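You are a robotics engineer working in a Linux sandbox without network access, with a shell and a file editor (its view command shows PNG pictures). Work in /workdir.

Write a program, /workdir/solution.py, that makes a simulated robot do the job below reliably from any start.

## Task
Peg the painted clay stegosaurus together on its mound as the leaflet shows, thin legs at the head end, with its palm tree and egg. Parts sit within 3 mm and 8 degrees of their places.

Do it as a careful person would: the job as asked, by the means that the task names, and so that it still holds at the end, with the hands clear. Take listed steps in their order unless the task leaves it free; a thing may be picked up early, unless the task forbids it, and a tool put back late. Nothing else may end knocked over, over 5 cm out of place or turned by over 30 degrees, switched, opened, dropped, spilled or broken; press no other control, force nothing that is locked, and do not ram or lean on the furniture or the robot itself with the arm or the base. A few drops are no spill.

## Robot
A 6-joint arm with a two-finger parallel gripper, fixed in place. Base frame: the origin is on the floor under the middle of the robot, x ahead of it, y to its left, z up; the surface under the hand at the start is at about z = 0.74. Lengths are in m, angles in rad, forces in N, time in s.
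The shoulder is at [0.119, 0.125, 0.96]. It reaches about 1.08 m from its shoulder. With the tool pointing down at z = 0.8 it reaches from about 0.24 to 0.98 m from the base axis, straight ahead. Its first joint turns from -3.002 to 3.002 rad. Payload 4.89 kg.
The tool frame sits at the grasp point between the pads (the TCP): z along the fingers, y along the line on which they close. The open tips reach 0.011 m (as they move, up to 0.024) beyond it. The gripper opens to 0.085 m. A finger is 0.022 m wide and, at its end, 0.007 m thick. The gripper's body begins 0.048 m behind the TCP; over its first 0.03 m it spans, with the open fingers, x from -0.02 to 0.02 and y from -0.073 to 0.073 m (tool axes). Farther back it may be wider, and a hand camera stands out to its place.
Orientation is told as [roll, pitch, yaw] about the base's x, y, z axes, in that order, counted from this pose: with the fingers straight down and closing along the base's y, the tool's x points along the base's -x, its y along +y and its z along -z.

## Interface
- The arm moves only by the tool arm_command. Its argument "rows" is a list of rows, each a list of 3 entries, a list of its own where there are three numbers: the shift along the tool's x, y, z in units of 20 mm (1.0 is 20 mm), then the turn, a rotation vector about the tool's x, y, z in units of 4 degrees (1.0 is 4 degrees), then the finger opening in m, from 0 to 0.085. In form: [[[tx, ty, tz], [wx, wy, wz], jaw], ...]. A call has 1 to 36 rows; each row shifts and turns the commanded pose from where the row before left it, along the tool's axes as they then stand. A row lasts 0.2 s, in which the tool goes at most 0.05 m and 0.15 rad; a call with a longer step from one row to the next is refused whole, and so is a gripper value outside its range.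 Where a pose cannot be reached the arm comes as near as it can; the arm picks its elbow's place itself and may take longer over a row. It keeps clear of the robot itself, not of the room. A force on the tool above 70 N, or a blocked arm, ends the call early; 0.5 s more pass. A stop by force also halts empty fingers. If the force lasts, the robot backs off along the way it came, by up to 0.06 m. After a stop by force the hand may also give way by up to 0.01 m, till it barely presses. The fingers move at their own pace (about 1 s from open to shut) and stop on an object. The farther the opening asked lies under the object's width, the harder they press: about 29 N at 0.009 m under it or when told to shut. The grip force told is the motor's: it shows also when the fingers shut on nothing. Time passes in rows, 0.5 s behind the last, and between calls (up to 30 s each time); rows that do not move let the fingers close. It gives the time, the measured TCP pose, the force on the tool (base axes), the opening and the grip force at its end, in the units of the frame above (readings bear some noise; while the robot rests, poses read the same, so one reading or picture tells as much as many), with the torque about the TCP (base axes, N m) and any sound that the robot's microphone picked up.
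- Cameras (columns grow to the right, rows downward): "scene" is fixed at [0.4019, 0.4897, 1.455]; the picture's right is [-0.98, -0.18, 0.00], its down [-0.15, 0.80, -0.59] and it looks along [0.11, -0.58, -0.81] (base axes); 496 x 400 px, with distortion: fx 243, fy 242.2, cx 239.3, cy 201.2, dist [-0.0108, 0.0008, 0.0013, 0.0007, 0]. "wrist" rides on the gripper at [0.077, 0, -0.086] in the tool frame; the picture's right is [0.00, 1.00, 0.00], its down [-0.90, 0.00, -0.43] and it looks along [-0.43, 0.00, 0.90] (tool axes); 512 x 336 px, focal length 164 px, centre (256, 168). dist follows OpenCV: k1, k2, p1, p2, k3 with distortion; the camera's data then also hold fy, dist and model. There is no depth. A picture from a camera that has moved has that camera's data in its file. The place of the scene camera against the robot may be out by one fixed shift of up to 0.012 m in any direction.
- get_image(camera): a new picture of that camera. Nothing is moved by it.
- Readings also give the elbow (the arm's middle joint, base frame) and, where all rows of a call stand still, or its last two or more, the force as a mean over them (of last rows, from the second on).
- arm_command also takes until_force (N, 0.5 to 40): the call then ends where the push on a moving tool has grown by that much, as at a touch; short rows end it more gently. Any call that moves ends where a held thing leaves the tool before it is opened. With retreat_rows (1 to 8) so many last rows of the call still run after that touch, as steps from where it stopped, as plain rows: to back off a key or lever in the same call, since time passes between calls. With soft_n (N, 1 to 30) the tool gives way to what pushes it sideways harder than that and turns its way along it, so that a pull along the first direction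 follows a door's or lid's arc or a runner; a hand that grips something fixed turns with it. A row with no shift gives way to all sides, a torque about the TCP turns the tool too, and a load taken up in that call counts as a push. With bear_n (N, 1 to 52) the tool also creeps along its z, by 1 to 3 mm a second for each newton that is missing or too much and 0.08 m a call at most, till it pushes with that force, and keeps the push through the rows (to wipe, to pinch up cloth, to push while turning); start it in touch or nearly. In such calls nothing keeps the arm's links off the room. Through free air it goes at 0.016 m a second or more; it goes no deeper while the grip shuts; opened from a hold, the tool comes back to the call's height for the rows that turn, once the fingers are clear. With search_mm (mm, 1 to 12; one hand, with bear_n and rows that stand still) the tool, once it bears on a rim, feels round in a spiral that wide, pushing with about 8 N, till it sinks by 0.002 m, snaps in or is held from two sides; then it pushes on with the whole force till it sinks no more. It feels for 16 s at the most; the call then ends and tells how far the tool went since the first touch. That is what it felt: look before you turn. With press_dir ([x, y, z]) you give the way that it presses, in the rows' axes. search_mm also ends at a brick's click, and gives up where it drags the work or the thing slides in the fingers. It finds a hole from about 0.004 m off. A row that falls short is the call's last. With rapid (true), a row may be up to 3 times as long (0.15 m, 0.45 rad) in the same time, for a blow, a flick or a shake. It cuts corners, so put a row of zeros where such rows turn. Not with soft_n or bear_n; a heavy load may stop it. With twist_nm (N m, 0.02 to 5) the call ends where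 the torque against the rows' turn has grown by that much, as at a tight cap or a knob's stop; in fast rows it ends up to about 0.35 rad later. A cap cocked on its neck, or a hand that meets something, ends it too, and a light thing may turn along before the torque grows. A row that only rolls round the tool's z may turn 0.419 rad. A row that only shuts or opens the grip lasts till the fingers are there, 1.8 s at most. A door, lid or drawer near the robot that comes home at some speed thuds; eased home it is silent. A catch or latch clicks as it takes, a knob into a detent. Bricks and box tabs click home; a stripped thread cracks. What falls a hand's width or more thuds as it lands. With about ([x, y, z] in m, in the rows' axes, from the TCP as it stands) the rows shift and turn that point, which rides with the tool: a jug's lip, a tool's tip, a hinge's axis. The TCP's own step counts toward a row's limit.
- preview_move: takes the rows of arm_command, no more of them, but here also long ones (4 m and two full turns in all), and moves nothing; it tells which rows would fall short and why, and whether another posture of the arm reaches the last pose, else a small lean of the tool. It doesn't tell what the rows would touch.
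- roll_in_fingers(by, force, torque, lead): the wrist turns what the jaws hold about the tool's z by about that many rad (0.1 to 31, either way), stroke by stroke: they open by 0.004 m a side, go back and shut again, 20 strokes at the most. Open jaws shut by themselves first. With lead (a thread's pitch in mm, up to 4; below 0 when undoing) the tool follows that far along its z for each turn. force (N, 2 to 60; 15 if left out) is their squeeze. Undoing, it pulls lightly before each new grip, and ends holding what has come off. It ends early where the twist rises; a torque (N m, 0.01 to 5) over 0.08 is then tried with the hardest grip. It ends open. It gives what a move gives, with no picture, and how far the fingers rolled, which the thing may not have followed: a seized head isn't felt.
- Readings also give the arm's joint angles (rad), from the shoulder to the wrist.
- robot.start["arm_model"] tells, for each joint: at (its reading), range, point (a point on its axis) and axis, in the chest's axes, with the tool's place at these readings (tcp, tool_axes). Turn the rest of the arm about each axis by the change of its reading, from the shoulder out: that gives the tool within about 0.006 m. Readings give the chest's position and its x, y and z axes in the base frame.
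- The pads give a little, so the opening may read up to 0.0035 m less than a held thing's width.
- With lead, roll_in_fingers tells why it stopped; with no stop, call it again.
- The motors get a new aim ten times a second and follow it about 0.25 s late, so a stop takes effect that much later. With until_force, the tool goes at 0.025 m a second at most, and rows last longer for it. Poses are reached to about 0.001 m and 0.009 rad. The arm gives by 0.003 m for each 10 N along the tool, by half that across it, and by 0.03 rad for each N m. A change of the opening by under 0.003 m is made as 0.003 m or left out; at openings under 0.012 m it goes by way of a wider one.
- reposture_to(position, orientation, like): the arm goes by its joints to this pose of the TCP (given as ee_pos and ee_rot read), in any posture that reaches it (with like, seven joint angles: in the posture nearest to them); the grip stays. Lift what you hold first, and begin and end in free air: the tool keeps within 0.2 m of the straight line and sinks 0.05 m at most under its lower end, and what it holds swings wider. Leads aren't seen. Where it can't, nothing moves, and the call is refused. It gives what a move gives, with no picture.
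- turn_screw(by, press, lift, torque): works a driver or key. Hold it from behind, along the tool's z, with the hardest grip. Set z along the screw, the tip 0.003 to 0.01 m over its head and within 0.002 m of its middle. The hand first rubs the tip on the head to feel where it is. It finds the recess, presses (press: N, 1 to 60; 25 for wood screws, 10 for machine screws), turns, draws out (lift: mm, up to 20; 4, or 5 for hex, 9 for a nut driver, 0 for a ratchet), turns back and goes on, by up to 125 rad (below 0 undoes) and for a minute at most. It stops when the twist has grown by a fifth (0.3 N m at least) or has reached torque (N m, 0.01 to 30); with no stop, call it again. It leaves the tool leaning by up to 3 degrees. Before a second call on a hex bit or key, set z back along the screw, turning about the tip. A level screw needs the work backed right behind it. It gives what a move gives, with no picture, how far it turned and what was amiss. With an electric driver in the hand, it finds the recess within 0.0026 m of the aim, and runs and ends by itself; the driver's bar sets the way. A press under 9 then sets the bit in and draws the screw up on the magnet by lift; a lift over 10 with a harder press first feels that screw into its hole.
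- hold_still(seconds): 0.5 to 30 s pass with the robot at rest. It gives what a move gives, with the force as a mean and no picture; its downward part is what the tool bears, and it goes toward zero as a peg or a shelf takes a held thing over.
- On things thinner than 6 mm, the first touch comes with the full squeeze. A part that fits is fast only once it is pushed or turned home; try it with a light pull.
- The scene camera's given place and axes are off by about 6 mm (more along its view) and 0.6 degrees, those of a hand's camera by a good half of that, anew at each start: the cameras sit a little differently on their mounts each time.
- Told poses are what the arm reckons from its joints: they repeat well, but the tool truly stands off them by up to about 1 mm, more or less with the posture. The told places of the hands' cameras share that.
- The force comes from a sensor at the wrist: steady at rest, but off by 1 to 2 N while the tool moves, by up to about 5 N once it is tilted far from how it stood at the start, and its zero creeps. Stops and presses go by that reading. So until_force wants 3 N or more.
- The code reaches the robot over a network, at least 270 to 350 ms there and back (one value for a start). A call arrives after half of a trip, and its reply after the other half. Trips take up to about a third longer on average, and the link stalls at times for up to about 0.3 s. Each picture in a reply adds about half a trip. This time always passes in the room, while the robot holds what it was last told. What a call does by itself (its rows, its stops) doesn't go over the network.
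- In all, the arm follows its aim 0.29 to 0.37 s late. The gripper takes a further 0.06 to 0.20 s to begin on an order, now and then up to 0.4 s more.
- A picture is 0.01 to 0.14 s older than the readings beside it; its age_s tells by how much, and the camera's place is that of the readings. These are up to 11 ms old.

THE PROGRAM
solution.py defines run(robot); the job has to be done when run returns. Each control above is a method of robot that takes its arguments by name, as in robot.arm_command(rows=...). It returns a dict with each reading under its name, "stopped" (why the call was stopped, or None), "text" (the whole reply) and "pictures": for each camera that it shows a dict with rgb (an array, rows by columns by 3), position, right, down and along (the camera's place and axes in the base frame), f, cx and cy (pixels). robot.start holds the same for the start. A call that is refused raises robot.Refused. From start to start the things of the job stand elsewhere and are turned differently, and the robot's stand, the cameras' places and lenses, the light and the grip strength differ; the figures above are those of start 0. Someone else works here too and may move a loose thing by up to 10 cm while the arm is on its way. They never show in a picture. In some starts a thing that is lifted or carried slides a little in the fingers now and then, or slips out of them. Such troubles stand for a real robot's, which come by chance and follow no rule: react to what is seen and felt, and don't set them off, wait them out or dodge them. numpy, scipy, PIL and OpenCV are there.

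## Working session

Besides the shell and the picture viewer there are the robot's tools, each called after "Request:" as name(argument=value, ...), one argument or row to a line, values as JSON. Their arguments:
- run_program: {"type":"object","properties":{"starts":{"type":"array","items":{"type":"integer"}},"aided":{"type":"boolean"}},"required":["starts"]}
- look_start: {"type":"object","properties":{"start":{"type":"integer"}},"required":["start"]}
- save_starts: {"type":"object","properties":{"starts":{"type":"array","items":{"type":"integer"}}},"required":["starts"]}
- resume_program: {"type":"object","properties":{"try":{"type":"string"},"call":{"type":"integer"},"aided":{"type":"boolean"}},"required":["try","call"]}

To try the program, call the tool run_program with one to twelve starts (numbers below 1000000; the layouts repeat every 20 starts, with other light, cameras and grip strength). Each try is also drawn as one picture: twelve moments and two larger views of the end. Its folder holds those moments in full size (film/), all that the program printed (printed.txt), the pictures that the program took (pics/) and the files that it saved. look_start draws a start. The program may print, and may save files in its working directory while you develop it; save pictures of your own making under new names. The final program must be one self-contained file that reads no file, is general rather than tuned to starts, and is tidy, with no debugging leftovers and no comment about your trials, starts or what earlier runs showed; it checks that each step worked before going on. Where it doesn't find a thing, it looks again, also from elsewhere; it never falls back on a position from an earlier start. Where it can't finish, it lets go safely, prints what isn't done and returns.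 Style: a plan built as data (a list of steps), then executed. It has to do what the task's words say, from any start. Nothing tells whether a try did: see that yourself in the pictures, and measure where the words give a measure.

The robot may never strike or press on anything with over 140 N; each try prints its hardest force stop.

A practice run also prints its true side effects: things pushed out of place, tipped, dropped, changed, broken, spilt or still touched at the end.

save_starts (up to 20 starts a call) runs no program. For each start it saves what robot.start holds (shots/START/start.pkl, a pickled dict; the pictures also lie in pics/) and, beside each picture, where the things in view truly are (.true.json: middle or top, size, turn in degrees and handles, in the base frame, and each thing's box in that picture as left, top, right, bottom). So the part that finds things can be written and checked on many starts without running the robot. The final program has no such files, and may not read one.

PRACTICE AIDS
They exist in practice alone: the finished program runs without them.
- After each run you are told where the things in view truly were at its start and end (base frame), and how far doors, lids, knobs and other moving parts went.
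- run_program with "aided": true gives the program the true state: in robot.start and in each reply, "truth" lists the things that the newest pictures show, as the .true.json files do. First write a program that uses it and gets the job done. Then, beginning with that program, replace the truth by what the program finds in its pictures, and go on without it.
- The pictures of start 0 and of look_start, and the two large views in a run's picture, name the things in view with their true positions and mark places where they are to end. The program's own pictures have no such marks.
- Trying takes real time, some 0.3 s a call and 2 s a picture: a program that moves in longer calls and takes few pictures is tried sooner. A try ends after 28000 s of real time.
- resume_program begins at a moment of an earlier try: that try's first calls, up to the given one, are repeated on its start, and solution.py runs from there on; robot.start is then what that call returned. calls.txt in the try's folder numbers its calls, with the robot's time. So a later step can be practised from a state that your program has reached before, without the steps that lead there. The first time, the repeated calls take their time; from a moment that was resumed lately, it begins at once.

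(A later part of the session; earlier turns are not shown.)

```bash
cd /workdir; cat src/d_vision.py src/e_arm.py
```

```text
# ---------------------------------------------------------------------------------------------
# Pictures
# ---------------------------------------------------------------------------------------------

# How much a pixel looks like each paint, from log(R/G), log(G/B) and its brightest channel.
PAINTS = {
    "green": lambda a, b, v: ramp(a, -0.03, -0.12) * ramp(b, 0.02, 0.11),
    "blue": lambda a, b, v: ramp(a, -0.03, -0.09) * ramp(b, 0.08, 0.02) * ramp(v, 50, 80),
    "red": lambda a, b, v: ramp(a, 0.33, 0.5) * ramp(a - 1.6 * b, 0, 0.15),
    "orange": lambda a, b, v: (ramp(a + b, 0.72, 0.97) * ramp(a - 0.36 * b, 0, 0.08)
                               * ramp(1.6 * b - a, 0, 0.15) * ramp(v, 60, 100)),
    "yellow": lambda a, b, v: (ramp(b, 0.42, 0.6) * ramp(0.36 * b - a, 0, 0.08)
                               * ramp(a, -0.12, -0.05) * ramp(v, 45, 80)),
    "pale": lambda a, b, v: ramp(a + b, 0.42, 0.32) * ramp(a + b, 0.06, 0.14) * ramp(a, -0.05, 0) * ramp(v, 55, 85),
    "glare": lambda a, b, v: ramp(a + b, 0.2, 0.14) * ramp(a, -0.14, -0.09) * ramp(v, 238, 250),
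    "cream": lambda a, b, v: np.maximum(PAINTS["pale"](a, b, v), PAINTS["glare"](a, b, v)),
    "bark": lambda a, b, v: (ramp(a, 0.22, 0.28) * ramp(a, 0.65, 0.5) * ramp(a - b, -0.08, -0.02)
                             * ramp(v - 700 * np.clip(a - b, -0.02, 0.04), 165, 130)),
    "wood": lambda a, b, v: ramp(a, 0.03, 0.08) * ramp(b, 0.12, 0.18) * ramp(b, 0.6, 0.5) * ramp(v, 90, 120),
    "warm": lambda a, b, v: np.maximum(ramp(a, 0.02, 0.12) * ramp(a + b, 0.25, 0.45), PAINTS["murky"](a, b, v)),
    "murky": lambda a, b, v: ramp(a, -0.1, -0.03) * ramp(a + b, -0.02, 0.08) * ramp(v, 90, 60) * ramp(v, 14, 22),
    "dim cream": lambda a, b, v: np.maximum(PAINTS["pale"](a, b, 2 * v), PAINTS["glare"](a, b, v)),
    "dim blue": lambda a, b, v: PAINTS["blue"](a, b, 2 * v),
}
# What the paints look like in the shade between the fingers.
SHADED = {"red": "warm", "orange": "warm", "yellow": "warm", "cream": "dim cream", "blue": "dim blue"}
WOOD_TINT = np.array([0.205, 0.275])
EDGE_OFFSETS = np.arange(-9, 9.01, 0.5)
EDGE_METRIC = np.array([[0.2, 0.2, 0.2], [1, -1, 0], [0, 0.7, -0.7]], np.float32).T


def sample(image, uv):
    """The image at these pixel places (an array of rows by columns by 2)."""
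    uv = np.clip(uv, -1e4, 1e4).astype(np.float32)
    return cv2.remap(image, uv[..., 0], uv[..., 1], cv2.INTER_LINEAR)


def told_camera_pose(picture):
    axes = np.array([picture["right"], picture["down"], picture["along"]], float).T
    return pose(picture["position"], Rotation.from_matrix(axes).as_matrix())


class Camera:
    """The wrist camera: its told place on the tool, and the error of that which calibration finds."""

    def __init__(self, mount):
        self.mount = mount
        self.error = np.eye(4)
        self.tint = np.zeros(2)

    def place_on_tool(self):
        return self.mount @ self.error


class View:
    """One wrist picture, with the pose of the tool and the opening of the fingers."""

    def __init__(self, picture, camera, opening):
        self.camera, self.opening = camera, opening
        self.held = []
        self.rgb = np.asarray(picture["rgb"], np.float32)
        self.size = np.array(self.rgb.shape[1::-1])
        self.focal = np.array([picture["f"], picture.get("fy", picture["f"])])
        self.centre = np.array([picture["cx"], picture["cy"]]) - 0.5
        self.told = told_camera_pose(picture)
        self.tool = self.told @ inverse(camera.mount)
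        soft = cv2.GaussianBlur(self.rgb, (0, 0), 0.6) + 6
        self.chroma = np.log(soft[..., :2] / soft[..., 1:])
        self.bright = soft.max(2)
        self.masks = {}
        self.pads = self.cover([apply(self.tool, box_corners([box])) for box in finger_boxes(opening)[1:3]])

    @property
    def eye(self):
        return self.told @ self.camera.error

    def paint(self, name):
        if name not in self.masks:
            a, b = np.moveaxis(self.chroma - self.camera.tint, 2, 0)
            self.masks[name] = PAINTS[name](a, b, self.bright).astype(np.float32)
        return self.masks[name]

    def project(self, points, eye=None):
        q = apply(inverse(self.eye if eye is None else eye), points)
        return q[..., :2] / np.maximum(q[..., 2:], MM) * self.focal + self.centre

    def on_plane(self, uv, z):
        """Where the rays of these pixels meet the level plane at height z."""
        eye = self.eye
        rays = np.c_[(uv - self.centre) / self.focal, np.ones(len(uv))] @ eye[:3, :3].T
        return eye[:3, 3] + rays * ((z - eye[2, 3]) / np.minimum(rays[:, 2], -1e-3))[:, None]

    def sees(self, points, margin=8):
        """Which points lie in the picture and not behind the hand."""
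        uv = self.project(points)
        inside = ((uv > margin) & (uv < self.size - 1 - margin)).all(1)
        start = self.camera.place_on_tool()[:3, 3]
        rays = apply(inverse(self.tool), points) - start
        rays[abs(rays) < 1e-9] = 1e-9
        for low, high in finger_boxes(self.opening):
            a, b = (low - start) / rays, (high - start) / rays
            enter, leave = np.minimum(a, b).max(1), np.maximum(a, b).min(1)
            inside &= ~((enter < leave) & (enter < 0.985) & (leave > 0))
        return inside

    def cover(self, solids, grow=0):
        """The mask of the pixels that these convex solids take up."""
        mask = np.zeros(self.rgb.shape[:2], np.uint8)
        for points in solids:
            if apply(inverse(self.eye), points)[:, 2].min() > 5 * MM:
                hull = cv2.convexHull(np.round(self.project(points) * 8).astype(np.int32))
                cv2.fillConvexPoly(mask, hull, 1, shift=3)
        return cv2.dilate(mask, np.ones((2 * grow + 1, 2 * grow + 1), np.uint8))

    def hand_mask(self):
        boxes = finger_boxes(self.opening)
        return self.cover([apply(self.tool, box_corners([box])) for box in boxes], grow=3)

    def edges(self, uv, normals, paint, reach):
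        """Search along each normal for the paint's edge: its offset, a weight, and if all is paint."""
        lines = uv[:, None] + EDGE_OFFSETS[None, :, None] * normals[:, None]
        colours = sample(self.rgb, lines)
        offsets = EDGE_OFFSETS[4:-4]
        blind = np.zeros(len(uv), bool)
        if paint == "hole":
            light = colours.sum(2) + 15
            gate = ramp(1 - light[:, 1:-7] / light[:, 7:-1], 0.15, 0.4)
        elif paint == "peg":
            wooden = ramp(sample(self.chroma[..., 0], lines), 0.04, 0.12)
            gate = 0.7 * wooden[:, 1:-7]
        else:
            member = sample(self.paint(paint), lines)
            gate = np.clip(member[:, :-8] - member[:, 8:], 0, 1)
            middle = len(EDGE_OFFSETS) // 2
            blind = member[:, middle - 4:middle + 8].min(1) > 0.5
        slope = np.linalg.norm((colours[:, 6:-2] - colours[:, 2:-6]) @ EDGE_METRIC, axis=2)
        peak = np.zeros(slope.shape, bool)
        peak[:, 1:-1] = (slope[:, 1:-1] >= slope[:, :-2]) & (slope[:, 1:-1] > slope[:, 2:])
        score = gate * slope * peak * np.exp(-0.5 * (offsets / reach) ** 2) * (abs(offsets) <= 2 * reach)
        best, row = np.clip(score.argmax(1), 1, len(offsets) - 2), np.arange(len(uv))
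        before, top, after = slope[row, best - 1], slope[row, best], slope[row, best + 1]
        fine = np.clip(0.5 * (before - after) / np.minimum(before - 2 * top + after, -1e-6), -0.5, 0.5)
        weights = gate[row, best] * ramp(top, 5, 20) * (score[row, best] > 0)
        return offsets[best] + 0.5 * fine, weights, blind

    def dark_spots(self):
        """The middles of the small dark spots that lie on wood or clay."""
        light = self.rgb.max(2)
        around = cv2.medianBlur(light.astype(np.uint8), 15).astype(np.float32)
        wooden = cv2.blur(self.paint("wood"), (15, 15))
        dark = np.clip(1 - light / np.maximum(around, 30), 0, 1)
        count, labels, stats, _ = cv2.connectedComponentsWithStats((dark > 0.27).astype(np.uint8))
        spots = []
        for label in range(1, count):
            left, top, width, height, area = stats[label]
            if not 3 <= area <= 160 or max(width, height) > 2.2 * min(width, height) + 1 or min(left, top) < 2:
                continue
            window = np.s_[top - 1:top + height + 1, left - 1:left + width + 1]
            near = cv2.dilate((labels[window] == label).astype(np.uint8), np.ones((3, 3), np.uint8))
            weights = ramp(dark[window], 0.1, 0.6) * near
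            if wooden[window].mean() > 0.45:
                v, u = np.indices(weights.shape)
                spots.append(np.array([(weights * u).sum(), (weights * v).sum()]) / weights.sum() + (left - 1, top - 1))
        return np.array(spots).reshape(-1, 2)


# ---------------------------------------------------------------------------------------------
# Measuring a part: its outline is fitted to the edges in the pictures
# ---------------------------------------------------------------------------------------------

Fit = namedtuple("Fit", "pose support seen misfit")

# How far from the outline an edge is looked for, in pixels, round by round.
REACHES, WIDE_REACHES = (3, 2, 1.2, 1.2), (4, 3, 2, 1.2, 1.2)


def hull_sides(corners):
    """The sides of a convex polygon: their vectors, lengths and outward normals."""
    sides = np.roll(corners, -1, 0) - corners
    lengths = np.maximum(np.linalg.norm(sides, axis=1), 1e-9)
    return sides, lengths, np.c_[sides[:, 1], -sides[:, 0]] / lengths[:, None]


def outline(view, kind, T, floor, others):
    """Per piece: the paint, the points of its visible outline, their pixels and their normals."""
    eye = view.eye
    hulls = []
    for piece in kind.pieces:
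        points = apply(T, piece.points)
        if piece.paint in (None, "cuff") or (points - eye[:3, 3]).dot(eye[:3, 2]).min() < 0.015:
            continue
        if piece.paint == "hole" and (T[:3, :3] @ piece.normal) @ unit(eye[:3, 3] - points.mean(0)) < 0.45:
            continue
        uv = view.project(points)
        order = cv2.convexHull(uv.astype(np.float32), returnPoints=False)[:, 0]
        hulls.append((piece.paint, points[order], uv[order]) + hull_sides(uv[order]))
    for index, (paint, points, corners, sides, lengths, normals) in enumerate(hulls):
        if lengths.sum() > 3000:
            continue
        ends = np.cumsum(lengths)
        along = np.arange(0.3, ends[-1], 1.5)
        side = np.searchsorted(ends, along)
        share = (1 - (ends[side] - along) / lengths[side])[:, None]
        spots = points[side] * (1 - share) + np.roll(points, -1, 0)[side] * share
        uv, normal = view.project(spots), normals[side]
        keep = view.sees(spots) & (spots[:, 2] > floor) & (sample(view.pads, (uv + normal)[None])[0] == 0)
        for other, (other_paint, other_points, other_corners, _, _, other_normals) in enumerate(hulls):
            if other == index or "hole" in (paint, other_paint):
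                continue
            outside = ((uv + 1.5 * normal) @ other_normals.T - (other_corners * other_normals).sum(1)).max(1) > 0
            if paint == "peg":
                nearer = np.linalg.norm(spots - eye[:3, 3], axis=1) < np.linalg.norm(
                    other_points - eye[:3, 3], axis=1).min() + 2 * MM
                outside |= nearer
            keep &= outside
        for thing in others:
            keep[keep] = ~thing.hides(eye[:3, 3], spots[keep])
        if keep.any():
            yield paint, spots[keep], uv[keep], normal[keep]


def fit(kind, guess, views, spread, frame=None, floor=-np.inf, others=(), reaches=REACHES, in_hand=False,
        first=(0, 0, 0)):
    """The pose that best explains the pictures.

    spread: how far it may be from the guess, in mm along and degrees about the axes of the frame.
    floor, others: what lies under this height or behind these things is hidden.
    in_hand: poses are told in the tool's frame, so that pictures from different places agree.
    first: the shift from the guess at which the search begins.
    """
    frame = pose(apply(guess, kind.middle)) if frame is None else frame
    prior = 1 / (np.array(spread, float) * np.repeat([MM, DEG], 3)) ** 2
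    change = np.r_[first, 0.0, 0.0, 0.0]

    def moved():
        return frame @ pose(change[:3]) @ turn(change[3:]) @ inverse(frame) @ guess

    for reach in reaches:
        T, found = moved(), []
        for view in views:
            base = view.tool if in_hand else np.eye(4)
            for paint, spots, uv, normal in outline(view, kind, base @ T, floor, list(others) + view.held):
                offsets, weights, blind = view.edges(uv, normal, SHADED.get(paint, paint) if in_hand else paint, reach)
                found.append((view, base, apply(inverse(base @ T), spots), uv + offsets[:, None] * normal,
                              normal, weights, blind, np.full(len(uv), paint != "peg")))
        if not found:
            return Fit(guess, 0.0, 0, np.inf)
        weights, blind, painted = (np.concatenate([item[k] for item in found]) for k in (5, 6, 7))
        trust = weights / 0.3 ** 2 / max(1.0, weights.sum() / (14 * len(views)))
        for _ in range(3):
            T, misses, slopes = moved(), [], []
            for view, base, spots, target, normal, *_ in found:
                eye, axes = view.eye, base @ frame
                world = apply(base @ T, spots)
                q = apply(inverse(eye), world)
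                pull = normal * view.focal / q[:, 2:]
                pull = np.c_[pull, -(pull * q[:, :2]).sum(1) / q[:, 2]] @ eye[:3, :3].T @ axes[:3, :3]
                misses.append(((view.project(world) - target) * normal).sum(1))
                slopes.append(np.c_[pull, np.cross(apply(inverse(axes), world) - change[:3], pull)])
            miss, slope = np.concatenate(misses), np.vstack(slopes)
            robust = trust / (1 + (miss / (0.4 * reach)) ** 2)
            change -= np.linalg.solve(slope.T @ (slope * robust[:, None]) + np.diag(prior),
                                      slope.T @ (robust * miss) + prior * change)
    agrees = (weights > 0.15) & (abs(miss) < 1.0) & painted
    counted = max((painted & (agrees | ~blind)).sum(), 0.5 * painted.sum(), 1)
    misfit = np.where(weights > 0.15, np.minimum(abs(miss), 1.5), 1.5) ** 2
    return Fit(moved(), agrees.sum() / counted, int(painted.sum()), misfit.mean())


def fit_held(held, view):
    """A held part's pose on the tool: much as it was gripped, unless the picture shows that it has slid."""
    kind = held.kind

    def fitted(spread, **options):
        return fit(kind, held.home, [view], spread, frame=pose(apply(held.home, kind.grip_point)), in_hand=True,
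                   **options)

    def covered(result):
        solids = [apply(view.tool @ result.pose, piece.points) for piece in kind.pieces if piece.paint == kind.paint]
        return (2 * view.paint(SHADED.get(kind.paint, kind.paint))[view.cover(solids) > view.pads] - 1).sum()

    down = view.tool[:3, :3].T @ -Z
    firm = fitted((0.25, 0.4, 0.15, 0.6 + kind.wobble, 0.4 + kind.wobble, 1.5), reaches=REACHES[1:])
< truncated lines 285-302 >
....5 * MM):
        self.frame, self.half_size, self.cell = frame, np.asarray(half_size), cell
        xs, ys = (np.arange(-half, half, cell) for half in half_size)
        x, y = np.meshgrid(xs, ys)
        self.points = apply(frame, np.dstack([x, y, np.zeros_like(x)]))

    def lay(self, view, image, z):
        """An image of this view, as it falls on the area at height z."""
        points = self.points.copy()
        points[..., 2] = z
        return sample(image, view.project(points))

    def holds(self, point, margin=0.0):
        return (abs(apply(inverse(self.frame), point)[:2]) < self.half_size + margin).all()


def find_board(view):
    """The largest wooden patch at table height, as an Area; None if there is none."""
    z = TABLE_GUESS + BOARD_THICKNESS
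    area = Area(pose((*view.tool[:2, 3], z)), (0.45, 0.65), 4 * MM)
    wood = (area.lay(view, view.paint("wood"), z) > 0.5).astype(np.uint8)
    wood = cv2.morphologyEx(wood, cv2.MORPH_OPEN, np.ones((3, 3), np.uint8))
    wood = cv2.morphologyEx(wood, cv2.MORPH_CLOSE, np.ones((3, 3), np.uint8))
    count, labels, stats, _ = cv2.connectedComponentsWithStats(wood)
    if count < 2 or stats[1:, 4].max() * area.cell ** 2 < 0.05:
        return None
    patch = area.points[labels == 1 + stats[1:, 4].argmax()][:, :2]
    middle, size, angle = cv2.minAreaRect(patch.astype(np.float32))
    yaw = angle * DEG + (np.pi / 2 if size[0] > size[1] else 0)
    yaw = (yaw + np.pi / 2) % np.pi - np.pi / 2
    return Area(flat_pose(*middle, z, yaw), np.sort(size) / 2)


def wood_tint(view, board):
    """The camera's colour cast, from the board's wood."""
    z = board.frame[2, 3]
    wood = (board.lay(view, view.paint("wood"), z) > 0.9) & (board.lay(view, view.rgb.max(2), z) < 240)
    if wood.sum() < 500:
        return np.zeros(2)
    return np.clip(np.median(board.lay(view, view.chroma, z)[wood], axis=0) - WOOD_TINT, -0.08, 0.08)


def find_mound(view, z):
    """The mound's pose, from the pattern of its five peg holes near height z; None if unseen."""
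    spots = view.on_plane(view.dark_spots(), z)
    seen, holes = spots[:, 0] + 1j * spots[:, 1], MOUND_HOLES[:, 0] + 1j * MOUND_HOLES[:, 1]
    best = (3 * MM, None, None)
    for first, last in permutations(seen, 2):
        factor = (last - first) / (holes[4] - holes[0])
        if abs(abs(factor) - 1) < 0.15:
            misses = abs((first + (holes - holes[0]) * factor)[:, None] - seen).min(1)
            if misses.max() < best[0]:
                best = (misses.max(), first - holes[0] * factor, factor)
    _, middle, factor = best
    if middle is None:
        return None
    eye = view.eye[:3, 3]
    return flat_pose(*(eye + ([middle.real, middle.imag, z] - eye) / abs(factor)), np.angle(factor))


def calibrate(camera, views, mound):
    """Set the camera's error from pictures of the mound's holes; give the mound's pose and the misfit."""
    spots = [view.dark_spots() for view in views]
    state = np.r_[np.zeros(6), mound[:3, 3], heading(mound)]

    def expected(state, view):
        eye = view.told @ pose(state[:3]) @ turn(state[3:6])
        return view.project(apply(flat_pose(*state[6:]), MOUND_HOLES), eye)

    def misses(state, pairs):
        pixels = [(expected(state, view)[holes] - uv).ravel() / 0.2 for view, holes, uv in pairs]
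        return np.concatenate(pixels + [state[:3] / (3 * MM), state[3:6] / (0.4 * DEG)])

    for slack in (16, 3):
        pairs = []
        for view, seen in zip(views, spots):
            wanted = expected(state, view)
            shifts = (seen[None] - wanted[:, None]).reshape(-1, 2)
            shifts = shifts[np.linalg.norm(shifts, axis=1) < slack]
            if len(shifts):
                gaps = np.linalg.norm(wanted[None, :, None] + shifts[:, None, None] - seen, axis=3)
                gaps = gaps[np.minimum(gaps.min(2), 3).sum(1).argmin()]
                holes = np.flatnonzero(gaps.min(1) < 2.5)
                if len(holes) >= 3:
                    pairs.append((view, holes, seen[gaps.argmin(1)[holes]]))
        if len(pairs) < 4:
            return None, np.inf
        result = least_squares(misses, state, args=(pairs,), loss="soft_l1", x_scale=MM)
        state = result.x
    camera.error = pose(state[:3]) @ turn(state[3:6])
    return flat_pose(*state[6:]), 0.2 * np.median(abs(result.fun[:-6]))


def footprint(kind, T, floor, cell):
    """A pattern that answers 1 to the painted footprint of a part at this pose, its middle at the centre."""
    middle = apply(T, kind.middle)
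    shapes = [apply(T, piece.points) for piece in kind.pieces if piece.paint == kind.paint]
    shapes = [(points[points[:, 2] > floor] - middle)[:, :2] / cell for points in shapes]
    half = int(max(abs(points).max() for points in shapes if len(points))) + 7
    inside = np.zeros((2 * half + 1, 2 * half + 1), np.uint8)
    for points in shapes:
        if len(points):
            cv2.fillConvexPoly(inside, cv2.convexHull(np.round((points + half) * 8).astype(np.int32)), 1, shift=3)
    distance = cv2.distanceTransform(1 - inside, cv2.DIST_L2, 3)
    ring = (distance > 1.5) & (distance < 6)
    return (inside / inside.sum() - ring / ring.sum()).astype(np.float32)


def propose(kind, rest, floor, area, views, masks, count):
    """Likely poses of a part that lies like rest, but anywhere in the area and turned any way.

    masks: per view, the pixels that other things leave free.
    """
    heights = np.concatenate([apply(rest, piece.points)[:, 2] for piece in kind.pieces if piece.paint == kind.paint])
    low, high = max(heights.min(), floor), heights.max()
    levels = [(low + high) / 2] if high - low < 0.07 else np.linspace(low + 0.015, high - 0.015, 4)
    votes, voters = 0.0, 0.0
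    for (view, mask), z in product(zip(views, masks), levels):
        free = mask.astype(np.float32)
        votes = votes + area.lay(view, view.paint(kind.paint) * free, z)
        voters = voters + area.lay(view, free, z)
    plan = (votes / np.maximum(voters, 0.7 * len(levels)) * (voters > 0.5)) ** 2
    upright = rest[2, 2] > 0.99
    if upright and kind.symmetry == 0:
        yaws = [0.0]
    else:
        yaws = np.arange(0, 2 * np.pi / (kind.symmetry if upright else 1) - 1e-6, 11.25 * DEG)
    turned = [turn(Z * yaw) @ rest for yaw in yaws]
    scores = np.array([cv2.filter2D(plan, -1, footprint(kind, T, floor, area.cell), borderType=cv2.BORDER_CONSTANT)
                       for T in turned])
    best, poses = scores.max(0), []
    for _ in range(count):
        row, column = np.unravel_index(best.argmax(), best.shape)
        if best[row, column] < 0.12:
            break
        T = turn(Z * heading(area.frame)) @ turned[scores[:, row, column].argmax()]
        T[:2, 3] += area.points[row, column, :2] - apply(T, kind.middle)[:2]
        poses.append(T)
        cv2.circle(best, (int(column), int(row)), int(0.015 / area.cell), 0.0, -1)
    return poses



# ---------------------------------------------------------------------------------------------
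# Making out a part that has fallen and may lie any way up
# ---------------------------------------------------------------------------------------------

def blobs(view, mask, kind, z):
    """The patches of a part's paint, as they fall on the plane at height z: places, pixels, and how well their
    size suits the part, from 0 to 1."""
    painted = cv2.morphologyEx((view.paint(kind.paint) * mask > 0.5).astype(np.uint8), cv2.MORPH_OPEN, np.ones((2, 2)))
    _, _, stats, pixels = cv2.connectedComponentsWithStats(painted)
    places = view.on_plane(pixels[1:], z)
    depths = apply(inverse(view.eye), places)[:, 2]
    ratios = stats[1:, 4] * (depths / view.focal[0]) ** 2 / kind.painted_area
    return places, pixels[1:], ramp(ratios, 0.15, 0.5) * ramp(ratios, 4, 2)


def locate(kind, views, masks, near):
    """Where the rays to the part's paint meet, near this point; None if too few pictures show it."""
    normal, right, count = np.zeros((3, 3)), np.zeros(3), 0
    for view, mask in zip(views, masks):
        places, _, suits = blobs(view, mask, kind, near[2])
        scores = suits * ramp(np.linalg.norm(places - near, axis=1), 0.06, 0)
        if scores.max(initial=0) > 0:
            ray = unit(places[scores.argmax()] - view.eye[:3, 3])
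            across = np.eye(3) - np.outer(ray, ray)
            normal, right, count = normal + across, right + across @ view.eye[:3, 3], count + 1
    return np.linalg.solve(normal, right) if count > 1 else None


def tumbles(kind):
    """Rotations that cover the ways in which a part may lie, in groups of equal tilt."""
    spins = np.arange(0, 360 / kind.symmetry, 45 if kind.symmetry < 8 else 22.5) if kind.symmetry else [0]
    for tilt in range(0, 181, 30):
        angles = list(product(np.arange(0, 360, 22.5), [tilt], spins if tilt % 180 else [0]))
        yield [pose(axes=R) for R in Rotation.from_euler("ZYZ", angles, degrees=True).as_matrix()]


def likeness(kind, T, views, masks):
    """How well a part at this pose covers the paint around it, from 0 to 1; a leg's cuff tells its foot."""
    shared, either, cuff = 0.0, 1e-9, 0.0
    for view, mask in zip(views, masks):
        middle = apply(T, kind.paint_middle)
        half = 1.3 * kind.paint_radius * view.focal[0] / np.linalg.norm(middle - view.eye[:3, 3]) + 3
        (left, top), (right, bottom) = np.clip(view.project(middle) + [[-half], [half]], 0, view.size).astype(int)
        window = np.s_[top:bottom, left:right]
        covers = [view.cover([apply(T, piece.points) for piece in kind.pieces if piece.paint == paint])[window]
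                  * mask[window] for paint in (kind.paint, "cuff")]
        paint = view.paint(kind.paint)[window] * mask[window]
        shared, either = shared + (paint * covers[0]).sum(), either + np.maximum(paint, covers[0]).sum()
        cuff += ((view.paint("dim cream")[window] - 0.5) * (covers[1] > covers[0])).sum()
    return (shared + cuff) / either
# ---------------------------------------------------------------------------------------------
# The arm
# ---------------------------------------------------------------------------------------------

MAX_ROWS = 36
MAX_YAW = 125 * DEG

# The arm reaches its poses in whole steps of about this length and angle.
GRID, NOTCH = 1.08 * MM, 0.009


def tool_pose(place, yaw=0.0, pitch=0.0):
    """A pose of the tool: fingers down, pitched about the closing line, then turned about the vertical."""
    return pose(place) @ turn(Z * yaw) @ turn(Y * pitch) @ DOWN


def yaw_and_lean(tool):
    """A tool pose's turn about the vertical, and the rotation vector of its lean before that turn."""
    _, _, z, w = Rotation.from_matrix((tool @ DOWN)[:3, :3]).as_quat()
    yaw = (2 * np.arctan2(z, w) + np.pi) % (2 * np.pi) - np.pi
    return yaw, rotvec(turn(-Z * yaw) @ tool @ DOWN)


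def between(start, goal, shares):
    """Tool poses on the straight way; the wrist never turns through its back."""
    (yaw_a, lean_a), (yaw_b, lean_b) = yaw_and_lean(start), yaw_and_lean(goal)
    return [pose(start[:3, 3] + share * (goal - start)[:3, 3]) @ turn(Z * (yaw_a + share * (yaw_b - yaw_a)))
            @ turn(lean_a + share * (lean_b - lean_a)) @ DOWN for share in shares]


def separation(start, goal):
    """The length of that way and the angle turned along it."""
    (yaw_a, lean_a), (yaw_b, lean_b) = yaw_and_lean(start), yaw_and_lean(goal)
    return np.linalg.norm((goal - start)[:3, 3]), np.hypot(yaw_b - yaw_a, np.linalg.norm(lean_b - lean_a))


def nudged(T, nudge):
    """A pose shifted by the first three numbers and turned about its origin by the last three."""
    return pose(nudge[:3]) @ turn(nudge[3:], T[:3, 3]) @ T


def whole_steps(tool, goal, point, inward):
    """The nudge of whole steps that best brings a point of the tool onto its line to the goal.

    The shift does the coarse part; a notch of lean moves the point by less and does the rest.
    """
    across = np.eye(3) - np.outer(inward, inward)
    miss, askew = apply(goal, point) - apply(tool, point), rotvec(goal @ inverse(tool))
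    options = []
    for notches in product((0, -1, 1), repeat=3):
        lean = np.array(notches) * NOTCH
        rest = across @ (miss - np.cross(lean, tool[:3, :3] @ point))
        shift = np.round(rest / GRID) * GRID
        cost = (np.linalg.norm(across @ (rest - shift)) + 1.2 * np.sum((askew - lean) ** 2)
                + 0.12 * MM * (lean.any() or shift.any()) + 0.02 * MM * np.count_nonzero(lean))
        options.append((cost, np.r_[shift, lean]))
    return min(options, key=lambda option: option[0])[1]


class Arm:
    """Moves the tool through poses; keeps the latest readings, and as aim the pose that was commanded."""

    def __init__(self, robot):
        self.robot, self.reading = robot, robot.start
        self.aim, self.jaw = self.pose, min(self.width, WIDE_OPEN)
        self.camera = Camera(inverse(self.pose) @ told_camera_pose(robot.start["pictures"]["wrist"]))

    @property
    def pose(self):
        axes = Rotation.from_euler("xyz", self.reading["ee_rot"]).as_matrix()
        return pose(self.reading["ee_pos"], axes) @ DOWN

    @property
    def width(self):
        return self.reading["grip_width"]

    @property
    def force(self):
        return np.array(self.reading["ft_force"], float)

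    def follow(self, legs, rest=1, **options):
        """Go along legs, each a goal and the shift per row; False if the arm was stopped on the way."""
        rows = []
        for goal, pace in legs:
            length, angle = separation(self.aim, goal)
            count = int(np.ceil(max(length / pace, angle / min(0.13, 6 * pace)) - 1e-3))
            steps = np.r_[0.5, np.ones(count - 1), 0.5] if count > 1 else np.ones(count)
            for T in between(self.aim, goal, np.cumsum(steps) / max(count, 1)):
                step, self.aim = inverse(self.aim) @ T, T
                rows.append([(step[:3, 3] / 0.02).tolist(), (rotvec(step) / (4 * DEG)).tolist(), self.jaw])
        rows += [[[0, 0, 0], [0, 0, 0], self.jaw]] * rest
        for first in range(0, len(rows), MAX_ROWS):
            self.reading = self.robot.arm_command(rows=rows[first:first + MAX_ROWS], **options)
            if self.reading["stopped"]:
                self.aim = self.pose
                return False
        length, angle = separation(self.aim, self.pose)
        if length > 6 * MM or angle > 3 * DEG:
            self.aim = self.pose
            return False
        return True

    def feel(self, goals, force, pace=4 * MM):
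        """Go slowly through these poses till the push grows by this force; True if it did not."""
        return self.follow([(goal, pace) for goal in goals], until_force=force)

    def grip(self, opening):
        self.jaw = float(np.clip(opening, 0, WIDE_OPEN))
        self.follow([])

    def look(self):
        return View(self.robot.get_image(camera="wrist")["pictures"]["wrist"], self.camera, self.width)
```

```bash
cd /workdir; sed -n 280,306p src/d_vision.py; cat src/f_plan.py src/g_scene.py src/h_ways.py
```

```text
        solids = [apply(view.tool @ result.pose, piece.points) for piece in kind.pieces if piece.paint == kind.paint]
        return (2 * view.paint(SHADED.get(kind.paint, kind.paint))[view.cover(solids) > view.pads] - 1).sum()

    down = view.tool[:3, :3].T @ -Z
    firm = fitted((0.25, 0.4, 0.15, 0.6 + kind.wobble, 0.4 + kind.wobble, 1.5), reaches=REACHES[1:])
    spread = (0.6, 0.4, 3, 0.6 + kind.wobble, 0.5 if kind is EGG else 3, 1.5)
    slid = [fitted(spread, first=down * slide * MM) for slide in (0, 4, 8, 12)]
    slid = [result for result in slid if result.support > 0.5 and covered(result) > 0.93 * covered(firm) - 5]
    if slid:
        best = min(slid, key=lambda result: result.misfit + 8 * np.linalg.norm((result.pose - firm.pose)[:3, 3]))
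        if best.misfit < firm.misfit - 0.2:
            return best.pose
    return firm.pose if firm.support > 0.4 else held.home


# ---------------------------------------------------------------------------------------------
# Finding things: pictures are laid on a level plane and matched with footprints
# ---------------------------------------------------------------------------------------------

class Area:
    """A level rectangle, as a grid of cells."""

    def __init__(self, frame, half_size, cell=1.5 * MM):
        self.frame, self.half_size, self.cell = frame, np.asarray(half_size), cell
        xs, ys = (np.arange(-half, half, cell) for half in half_size)
        x, y = np.meshgrid(xs, ys)
        self.points = apply(frame, np.dstack([x, y, np.zeros_like(x)]))
# ---------------------------------------------------------------------------------------------
# The plan, in the order of the leaflet
# ---------------------------------------------------------------------------------------------

class Step:
    """Put a part of this kind on its host: seat and way are in the host's frame.

    depth: how far the peg goes in.
    press: whether the host bears a push once the peg is home; if not, the part is let go just short of that.
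    sag: the degrees by which the part hangs down once it is let go.
    lean: the degrees by which it is set toward the head, to stand upright on a host that sags.
    """

    def __init__(self, name, kind, host, seat, way=-Z, depth=12.0, press=True, sag=0.0, lean=0.0):
        self.name, self.kind, self.host, self.way, self.press = name, kind, host, way, press
        self.depth = depth * MM
        self.seat = pose(np.array(seat) * MM) @ turn(Y * lean * DEG, Z * self.depth * 0.7)
        reach = kind.points @ way
        self.tip = kind.points[reach > reach.max() - 0.1 * MM].mean(0)
        self.level = way[2] == 0
        self.short = 0.0 if press else 2 * MM
        self.hover = self.depth + (5 if self.level else 14) * MM
        self.sag = turn(np.cross(way, Z) * sag * DEG, self.tip)


PLAN = [
    Step("front right leg", THIN_LEG, "mound", (30, -15.5, -12)),
    Step("hind right leg", THICK_LEG, "mound", (-30, -15.5, -12)),
    Step("front left leg", THIN_LEG, "mound", (30, 15.5, -12)),
    Step("hind left leg", THICK_LEG, "mound", (-30, 15.5, -12)),
    Step("body", BODY, "mound", (0, 0, 33.8), depth=10),
    Step("head", HEAD, "body", (73.2, 0, 3.2), way=-X, depth=15.9, sag=2),
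    Step("tail", TAIL, "body", (-73.2, 0, 3.1), way=X, depth=16.1, sag=2.3),
    Step("front yellow plate", YELLOW_PLATE, "body", (52, 0, 36), depth=14.4),
    Step("front orange plate", ORANGE_PLATE, "body", (27, 0, 43.2)),
    Step("red plate", RED_PLATE, "body", (0, 0, 45)),
    Step("hind orange plate", ORANGE_PLATE, "body", (-27, 0, 43.2)),
    Step("hind yellow plate", YELLOW_PLATE, "body", (-52, 0, 36), depth=14.4),
    Step("inner tail spike", SPIKE, "tail", (-48, 0, 3.7), depth=17, press=False, lean=2.5),
    Step("outer tail spike", SPIKE, "tail", (-76, 0, 3.1), depth=13.5, press=False, lean=3.5),
    Step("egg", EGG, "mound", (75, 36, -7), depth=7),
    Step("palm trunk", TRUNK, "mound", (-82, -43, -12)),
    Step("palm crown", CROWN, "palm trunk", (0, 0, 112), depth=9),
]

# How far a pegged part may stand from where it was last seen: mm along, degrees about its own axes.
PLAY = {MOUND: (1, 1, 0.05, 0.01, 0.01, 0.3), BODY: (1.5, 1, 0.2, 0.4, 0.4, 0.7),
        TAIL: (1.5, 1, 0.4, 1, 1, 1), TRUNK: (0.5, 0.5, 0.2, 1, 1, 0.01)}
# ---------------------------------------------------------------------------------------------
# What is known of the table, and what the hand has to keep clear of
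# ---------------------------------------------------------------------------------------------

GOOD_SUPPORT, SOME_SUPPORT = 0.55, 0.35


class Obstacles:
    """Points on things, and the ground, which is what the work stands on."""

    def __init__(self, points, ground, floor):
        self.points, self.ground, self.floor = points, ground, floor
        self.ground_points = np.vstack([np.zeros((0, 3))] + [apply(thing.pose, thing.kind.skin) for thing in ground])

    def gaps(self, tool, boxes, held=None):
        """How far the hand, with what it holds, is from things and from the ground at this pose."""
        corners = apply(tool, box_corners(boxes))
        lowest = corners[:, 2].min()
        if held:
            lowest = min(lowest, apply(tool @ held.pose, held.kind.points)[:, 2].min())
        gaps = []
        for points in (self.points, self.ground_points):
            points = apply(inverse(tool), points[points[:, 2] > lowest - 0.02])
            gaps.append(min(box_clearance(boxes, points),
                            held.kind.gap(apply(inverse(held.pose), points)) if held else np.inf))
        if gaps[1] < 6 * MM:
            gaps += [thing.kind.gap(apply(inverse(thing.pose), corners)) for thing in self.ground]
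        return np.array([gaps[0], min(*gaps[1:], lowest - self.floor)])


class Scene:
    """The board, the loose parts, and by name what is fixed: the mound, the racks and the pegged parts."""

    def __init__(self, board):
        self.board, self.loose, self.fixed = board, [], {}

    @property
    def floor(self):
        return self.board.frame[2, 3]

    def ground_level(self, point):
        return self.floor if self.board.holds(point, -0.01) else self.floor - BOARD_THICKNESS

    def things(self, but=()):
        return [thing for thing in self.loose + list(self.fixed.values()) if thing not in but]

    def parts(self, but=()):
        return [thing for thing in self.things(but) if thing.kind in CONTENTS]

    def missing(self):
        """The kinds that are not all known, each with the number that lacks."""
        known = [thing.kind for thing in self.things()]
        return {kind: CONTENTS.count(kind) - known.count(kind) for kind in CONTENTS
                if CONTENTS.count(kind) > known.count(kind)}

    def seat(self, step):
        return self.fixed[step.host].pose @ step.seat

    def obstacles(self, but=(), host=None):
        """A host counts as ground. A leaning fence behind the board stands for the leaflet."""
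        depth, length = self.board.half_size
        fence = apply(self.board.frame, [[depth + 0.02 + 0.4 * z, y, z] for z in np.arange(0, 0.2, 0.01)
                                         for y in np.arange(-length, length, 0.01)])
        parts = self.parts(but=[*but, host])
        return Obstacles(np.vstack([fence] + [apply(part.pose, part.kind.skin) for part in parts]),
                         self.things(but=[*but, *parts]), self.floor)

    def measure(self, part, views, slack, reaches=REACHES):
        """Fit a loose part; slack is in mm."""
        spin = 0.01 if part.kind.symmetry == 0 else 2 * slack
        spread, floor = (slack, slack, slack, 2 * slack, 2 * slack, spin), -np.inf
        if part.standing:
            spread, floor = (slack, slack, 0.2, 0.05, 0.05, spin), self.floor + part.kind.stand + part.kind.sunk + MM
        return fit(part.kind, part.pose, views, spread, frame=part.pose @ pose(part.kind.middle), reaches=reaches,
                   floor=floor, others=self.parts(but=[part]))

    def measure_host(self, step, views):
        host = self.fixed[step.host]
        result = fit(host.kind, host.home, views, PLAY[host.kind], frame=host.home, others=self.parts(but=[host]))
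        if result.support > 0.4:
            host.pose = result.pose

    def stand_off(self, step, views):
        """How far a pegged part stands out of its hole; None if the pictures do not show it there."""
        part = self.fixed[step.name]
        self.measure_host(step, views)
        seat = self.seat(step) @ step.sag
        home = seat @ turn(Z * heading(inverse(self.fixed[step.host].home @ step.seat) @ part.home))
        spread = (*(0.7 + 2.5 * abs(step.way)), 2, 2, 2 if part.kind.symmetry else 0.01)
        result = min((fit(part.kind, home, views, spread, frame=seat, others=self.parts(but=[part]),
                          first=-step.way * out * MM) for out in (0, 6)), key=lambda result: result.misfit)
        if result.support < 0.4 or angle_between(result.pose[:3, 2], home[:3, 2]) > 12 * DEG:
            return None
        part.pose = result.pose
        return (home - result.pose)[:3, 3] @ seat[:3, :3] @ step.way

    def free_masks(self, views):
        """Per view, the pixels that neither the hand nor a known part takes up."""
        known = [points for thing in self.parts() for points in thing.solids()]
        return [1 - (view.hand_mask() | view.cover(known, grow=1)) for view in views]

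    def candidates(self, kind, views, count):
        """Standing parts of this kind that the pictures may show, each with its support, the surest first."""
        rest = pose(Z * (self.floor + kind.stand))
        guesses = propose(kind, rest, self.floor + kind.stand + kind.sunk, self.board, views,
                          self.free_masks(views), count)
        if kind.symmetry == 1:
            guesses += [turn(Z * np.pi, apply(T, kind.paint_middle)) @ T for T in guesses]
        found = []
        for T in guesses:
            middle = apply(T, kind.middle)
            near = sorted((view for view in views if view.sees(middle[None])[0]),
                          key=lambda view: np.linalg.norm(view.eye[:3, 3] - middle))[:3]
            result = self.measure(Thing(kind, T, standing=True), near, 4, reaches=WIDE_REACHES)
            found.append((result.support, Thing(kind, result.pose, near, standing=True)))
        return sorted(found, key=lambda item: -item[0])

    def is_free(self, point):
        return all(part.kind.gap(apply(inverse(part.pose), point[None])) > 2 * MM for part in self.parts())

    def add_standing(self, views):
        """Note the missing parts that these pictures show standing."""
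        for kind, wanted in self.missing().items():
            for support, part in self.candidates(kind, views, wanted + 3):
                if support > GOOD_SUPPORT and kind in self.missing() and self.is_free(part.middle):
                    self.loose.append(part)

    def add_racks(self):
        """A rack runs along the board under each row of parts that stand sunk."""
        rows = {}
        for part in sorted(self.loose, key=lambda part: part.middle[0]):
            if part.standing and part.kind.stand:
                T = inverse(shifted(self.board.frame, Z * RACK_HEIGHT)) @ part.pose
                rows.setdefault(next((x for x in rows if abs(x - T[0, 3]) < 0.015), T[0, 3]), []).append((part.kind, T))
        for number, slots in enumerate(rows.values()):
            self.fixed[f"rack {number}"] = Thing(rack_kind(slots), shifted(self.board.frame, Z * RACK_HEIGHT))

    def suspects(self, kind, views):
        """Places on and around the board where the pictures show unexplained paint of this kind, the likeliest first."""
        places, suits = [], []
        for view, mask in zip(views, self.free_masks(views)):
            for place, _, suit in zip(*blobs(view, mask, kind, self.floor + 0.01)):
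                x, y, _ = apply(inverse(self.board.frame), place)
                depth, length = self.board.half_size
                if suit > 0 and -depth - 0.2 < x < depth + 0.04 and abs(y) < length + 0.15:
                    places.append(place)
                    suits.append(suit)
        places, suits, found = np.array(places).reshape(-1, 3), np.array(suits), []
        near = np.linalg.norm(places[:, None] - places, axis=2) < 0.035
        while suits.any():
            group = near[(near @ suits).argmax()] * suits
            found.append(group @ places / group.sum())
            suits = suits * (group == 0)
        return found

    def make_out(self, kind, views, near):
        """The part of this kind that close pictures show near a point, any way up, and its likeness."""
        masks = self.free_masks(views)
        middle = locate(kind, views, masks, near)
        if middle is None:
            return 0.0, None
        parts = []
        for rotations in tumbles(kind):
            guesses = [pose(middle) @ R @ pose(-kind.paint_middle) for R in rotations]
            guesses.sort(key=lambda T: -likeness(kind, T, views, masks))
            parts += [Thing(kind, T, views) for T in guesses[:4]]
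        for part, slack in product(parts, (5, 3)):
            part.pose = self.measure(part, views, slack, WIDE_REACHES).pose
        parts += [part for support, part in self.candidates(kind, views, 3) if support > GOOD_SUPPORT]

        def score(part):
            seen = likeness(kind, part.pose, views, masks) + self.measure(part, views, 1, REACHES[2:]).support
            sunk = self.ground_level(part.middle) - apply(part.pose, kind.points)[:, 2].min()
            return seen / 2 - 0.2 * ramp(sunk, 2 * MM, 8 * MM) + 0.02 * part.pose[2, 2] + 0.03 * part.standing

        return max(((score(part), part) for part in parts), key=lambda item: item[0])
# ---------------------------------------------------------------------------------------------
# Choosing how to hold a part
# ---------------------------------------------------------------------------------------------

# A way to do a step: the tool's pose on the part, the part's turn on its seat, and its skew on entering.
Way = namedtuple("Way", "grasp spin skew")


def pick_opening(kind):
    return min(kind.width + 15 * MM, WIDE_OPEN)


def release_opening(kind):
    return max(kind.width + 8 * MM, 16 * MM)


def crowding(gaps):
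    """What it costs to have the hand this near to things and to the ground."""
    if gaps.min() < 0.5 * MM:
        return np.inf
    return np.maximum(np.array([5.5, 2.5]) - gaps / MM, 0) @ (0.7, 1.5)


def grasps(kind):
    """Poses of the tool on a part, each with a cost: upright and central ones are cheapest."""
    yaws = np.arange(0, 360, {0: 15, 8: 45}.get(kind.symmetry, 180)) * DEG
    pegs = [piece.points.mean(0) for piece in kind.pieces if piece.paint == "peg"]
    for yaw, pitch, slide, higher in product(yaws, (0, -8, 8, -16, 16, -24, 24), (0, -3, 3), (0, 1.5)):
        grasp = (tool_pose(kind.grip_point + Z * higher * MM, yaw, pitch * DEG)
                 @ pose((slide * MM, 0, kind.overlap - tip_reach(kind.width))))
        peg_hidden = any((peg - kind.grip_point) @ grasp[:3, 0] < -0.02 for peg in pegs)
        yield abs(pitch) / 8 + abs(slide) / 3 + higher / 2 + 6 * peg_hidden, grasp


def entry(scene, step, way, left):
    """The part's pose on its way in, with this much left to go."""
    skew = way.skew * ramp(left, step.depth - 7 * MM, step.depth - 2 * MM)
    return scene.seat(step) @ pose(-step.way * left) @ turn(Z * skew, step.tip) @ turn(Z * way.spin)


def choose_skew(scene, step):
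    """The least skew with which a part passes its neighbours on a level way in."""
    if not step.level:
        return 0.0
    points = scene.obstacles(host=scene.fixed[step.host]).points

    def gap(skew):
        poses = [entry(scene, step, Way(None, 0.0, skew), left) for left in np.linspace(0, step.hover, 10)]
        return min(min(step.kind.gap(apply(inverse(T), points)) for T in poses), 3 * MM)

    return max(np.array([0, 3, -3, 6, -6, 8, -8]) * DEG, key=gap)


def choose_way(scene, step, part, spins=None):
    """The cheapest grasp that leaves the hand room both where the part is and where it goes; None if none does."""
    kind, seat = step.kind, scene.seat(step)
    obstacles = scene.obstacles(but=[part], host=scene.fixed[step.host])
    if spins is None and kind.symmetry:
        spins = np.arange(kind.symmetry) * 2 * np.pi / kind.symmetry
    elif spins is None:
        spins = heading(part.pose) - heading(seat) + np.arange(4) * np.pi / 2
    options = []
    for (cost, grasp), spin in product(grasps(kind), spins):
        there, here = seat @ pose(-step.way * step.short) @ turn(Z * spin) @ grasp, part.pose @ grasp
        yaws = np.array([yaw_and_lean(here)[0], yaw_and_lean(there)[0]])
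        if abs(yaws).max() < MAX_YAW:
            cost += 3 * abs(yaws[0] - yaws[1]) + 0.3 * abs(yaws[1]) + 0.01 * yaws[1]
            cost += 0.8 * abs(np.sin(2 * (yaws[1] - heading(seat))))
            options.append((cost, grasp, spin, here, there))
    least, best = np.inf, None
    for cost, grasp, spin, here, there in sorted(options, key=lambda option: option[0]):
        if cost > least:
            break
        total = cost + crowding(obstacles.gaps(there, hand_boxes(release_opening(kind))))
        if total < least:
            total += crowding(obstacles.gaps(here, hand_boxes(pick_opening(kind))))
        if total < least:
            least, best = total, Way(grasp, spin, 0.0)
    return best
```

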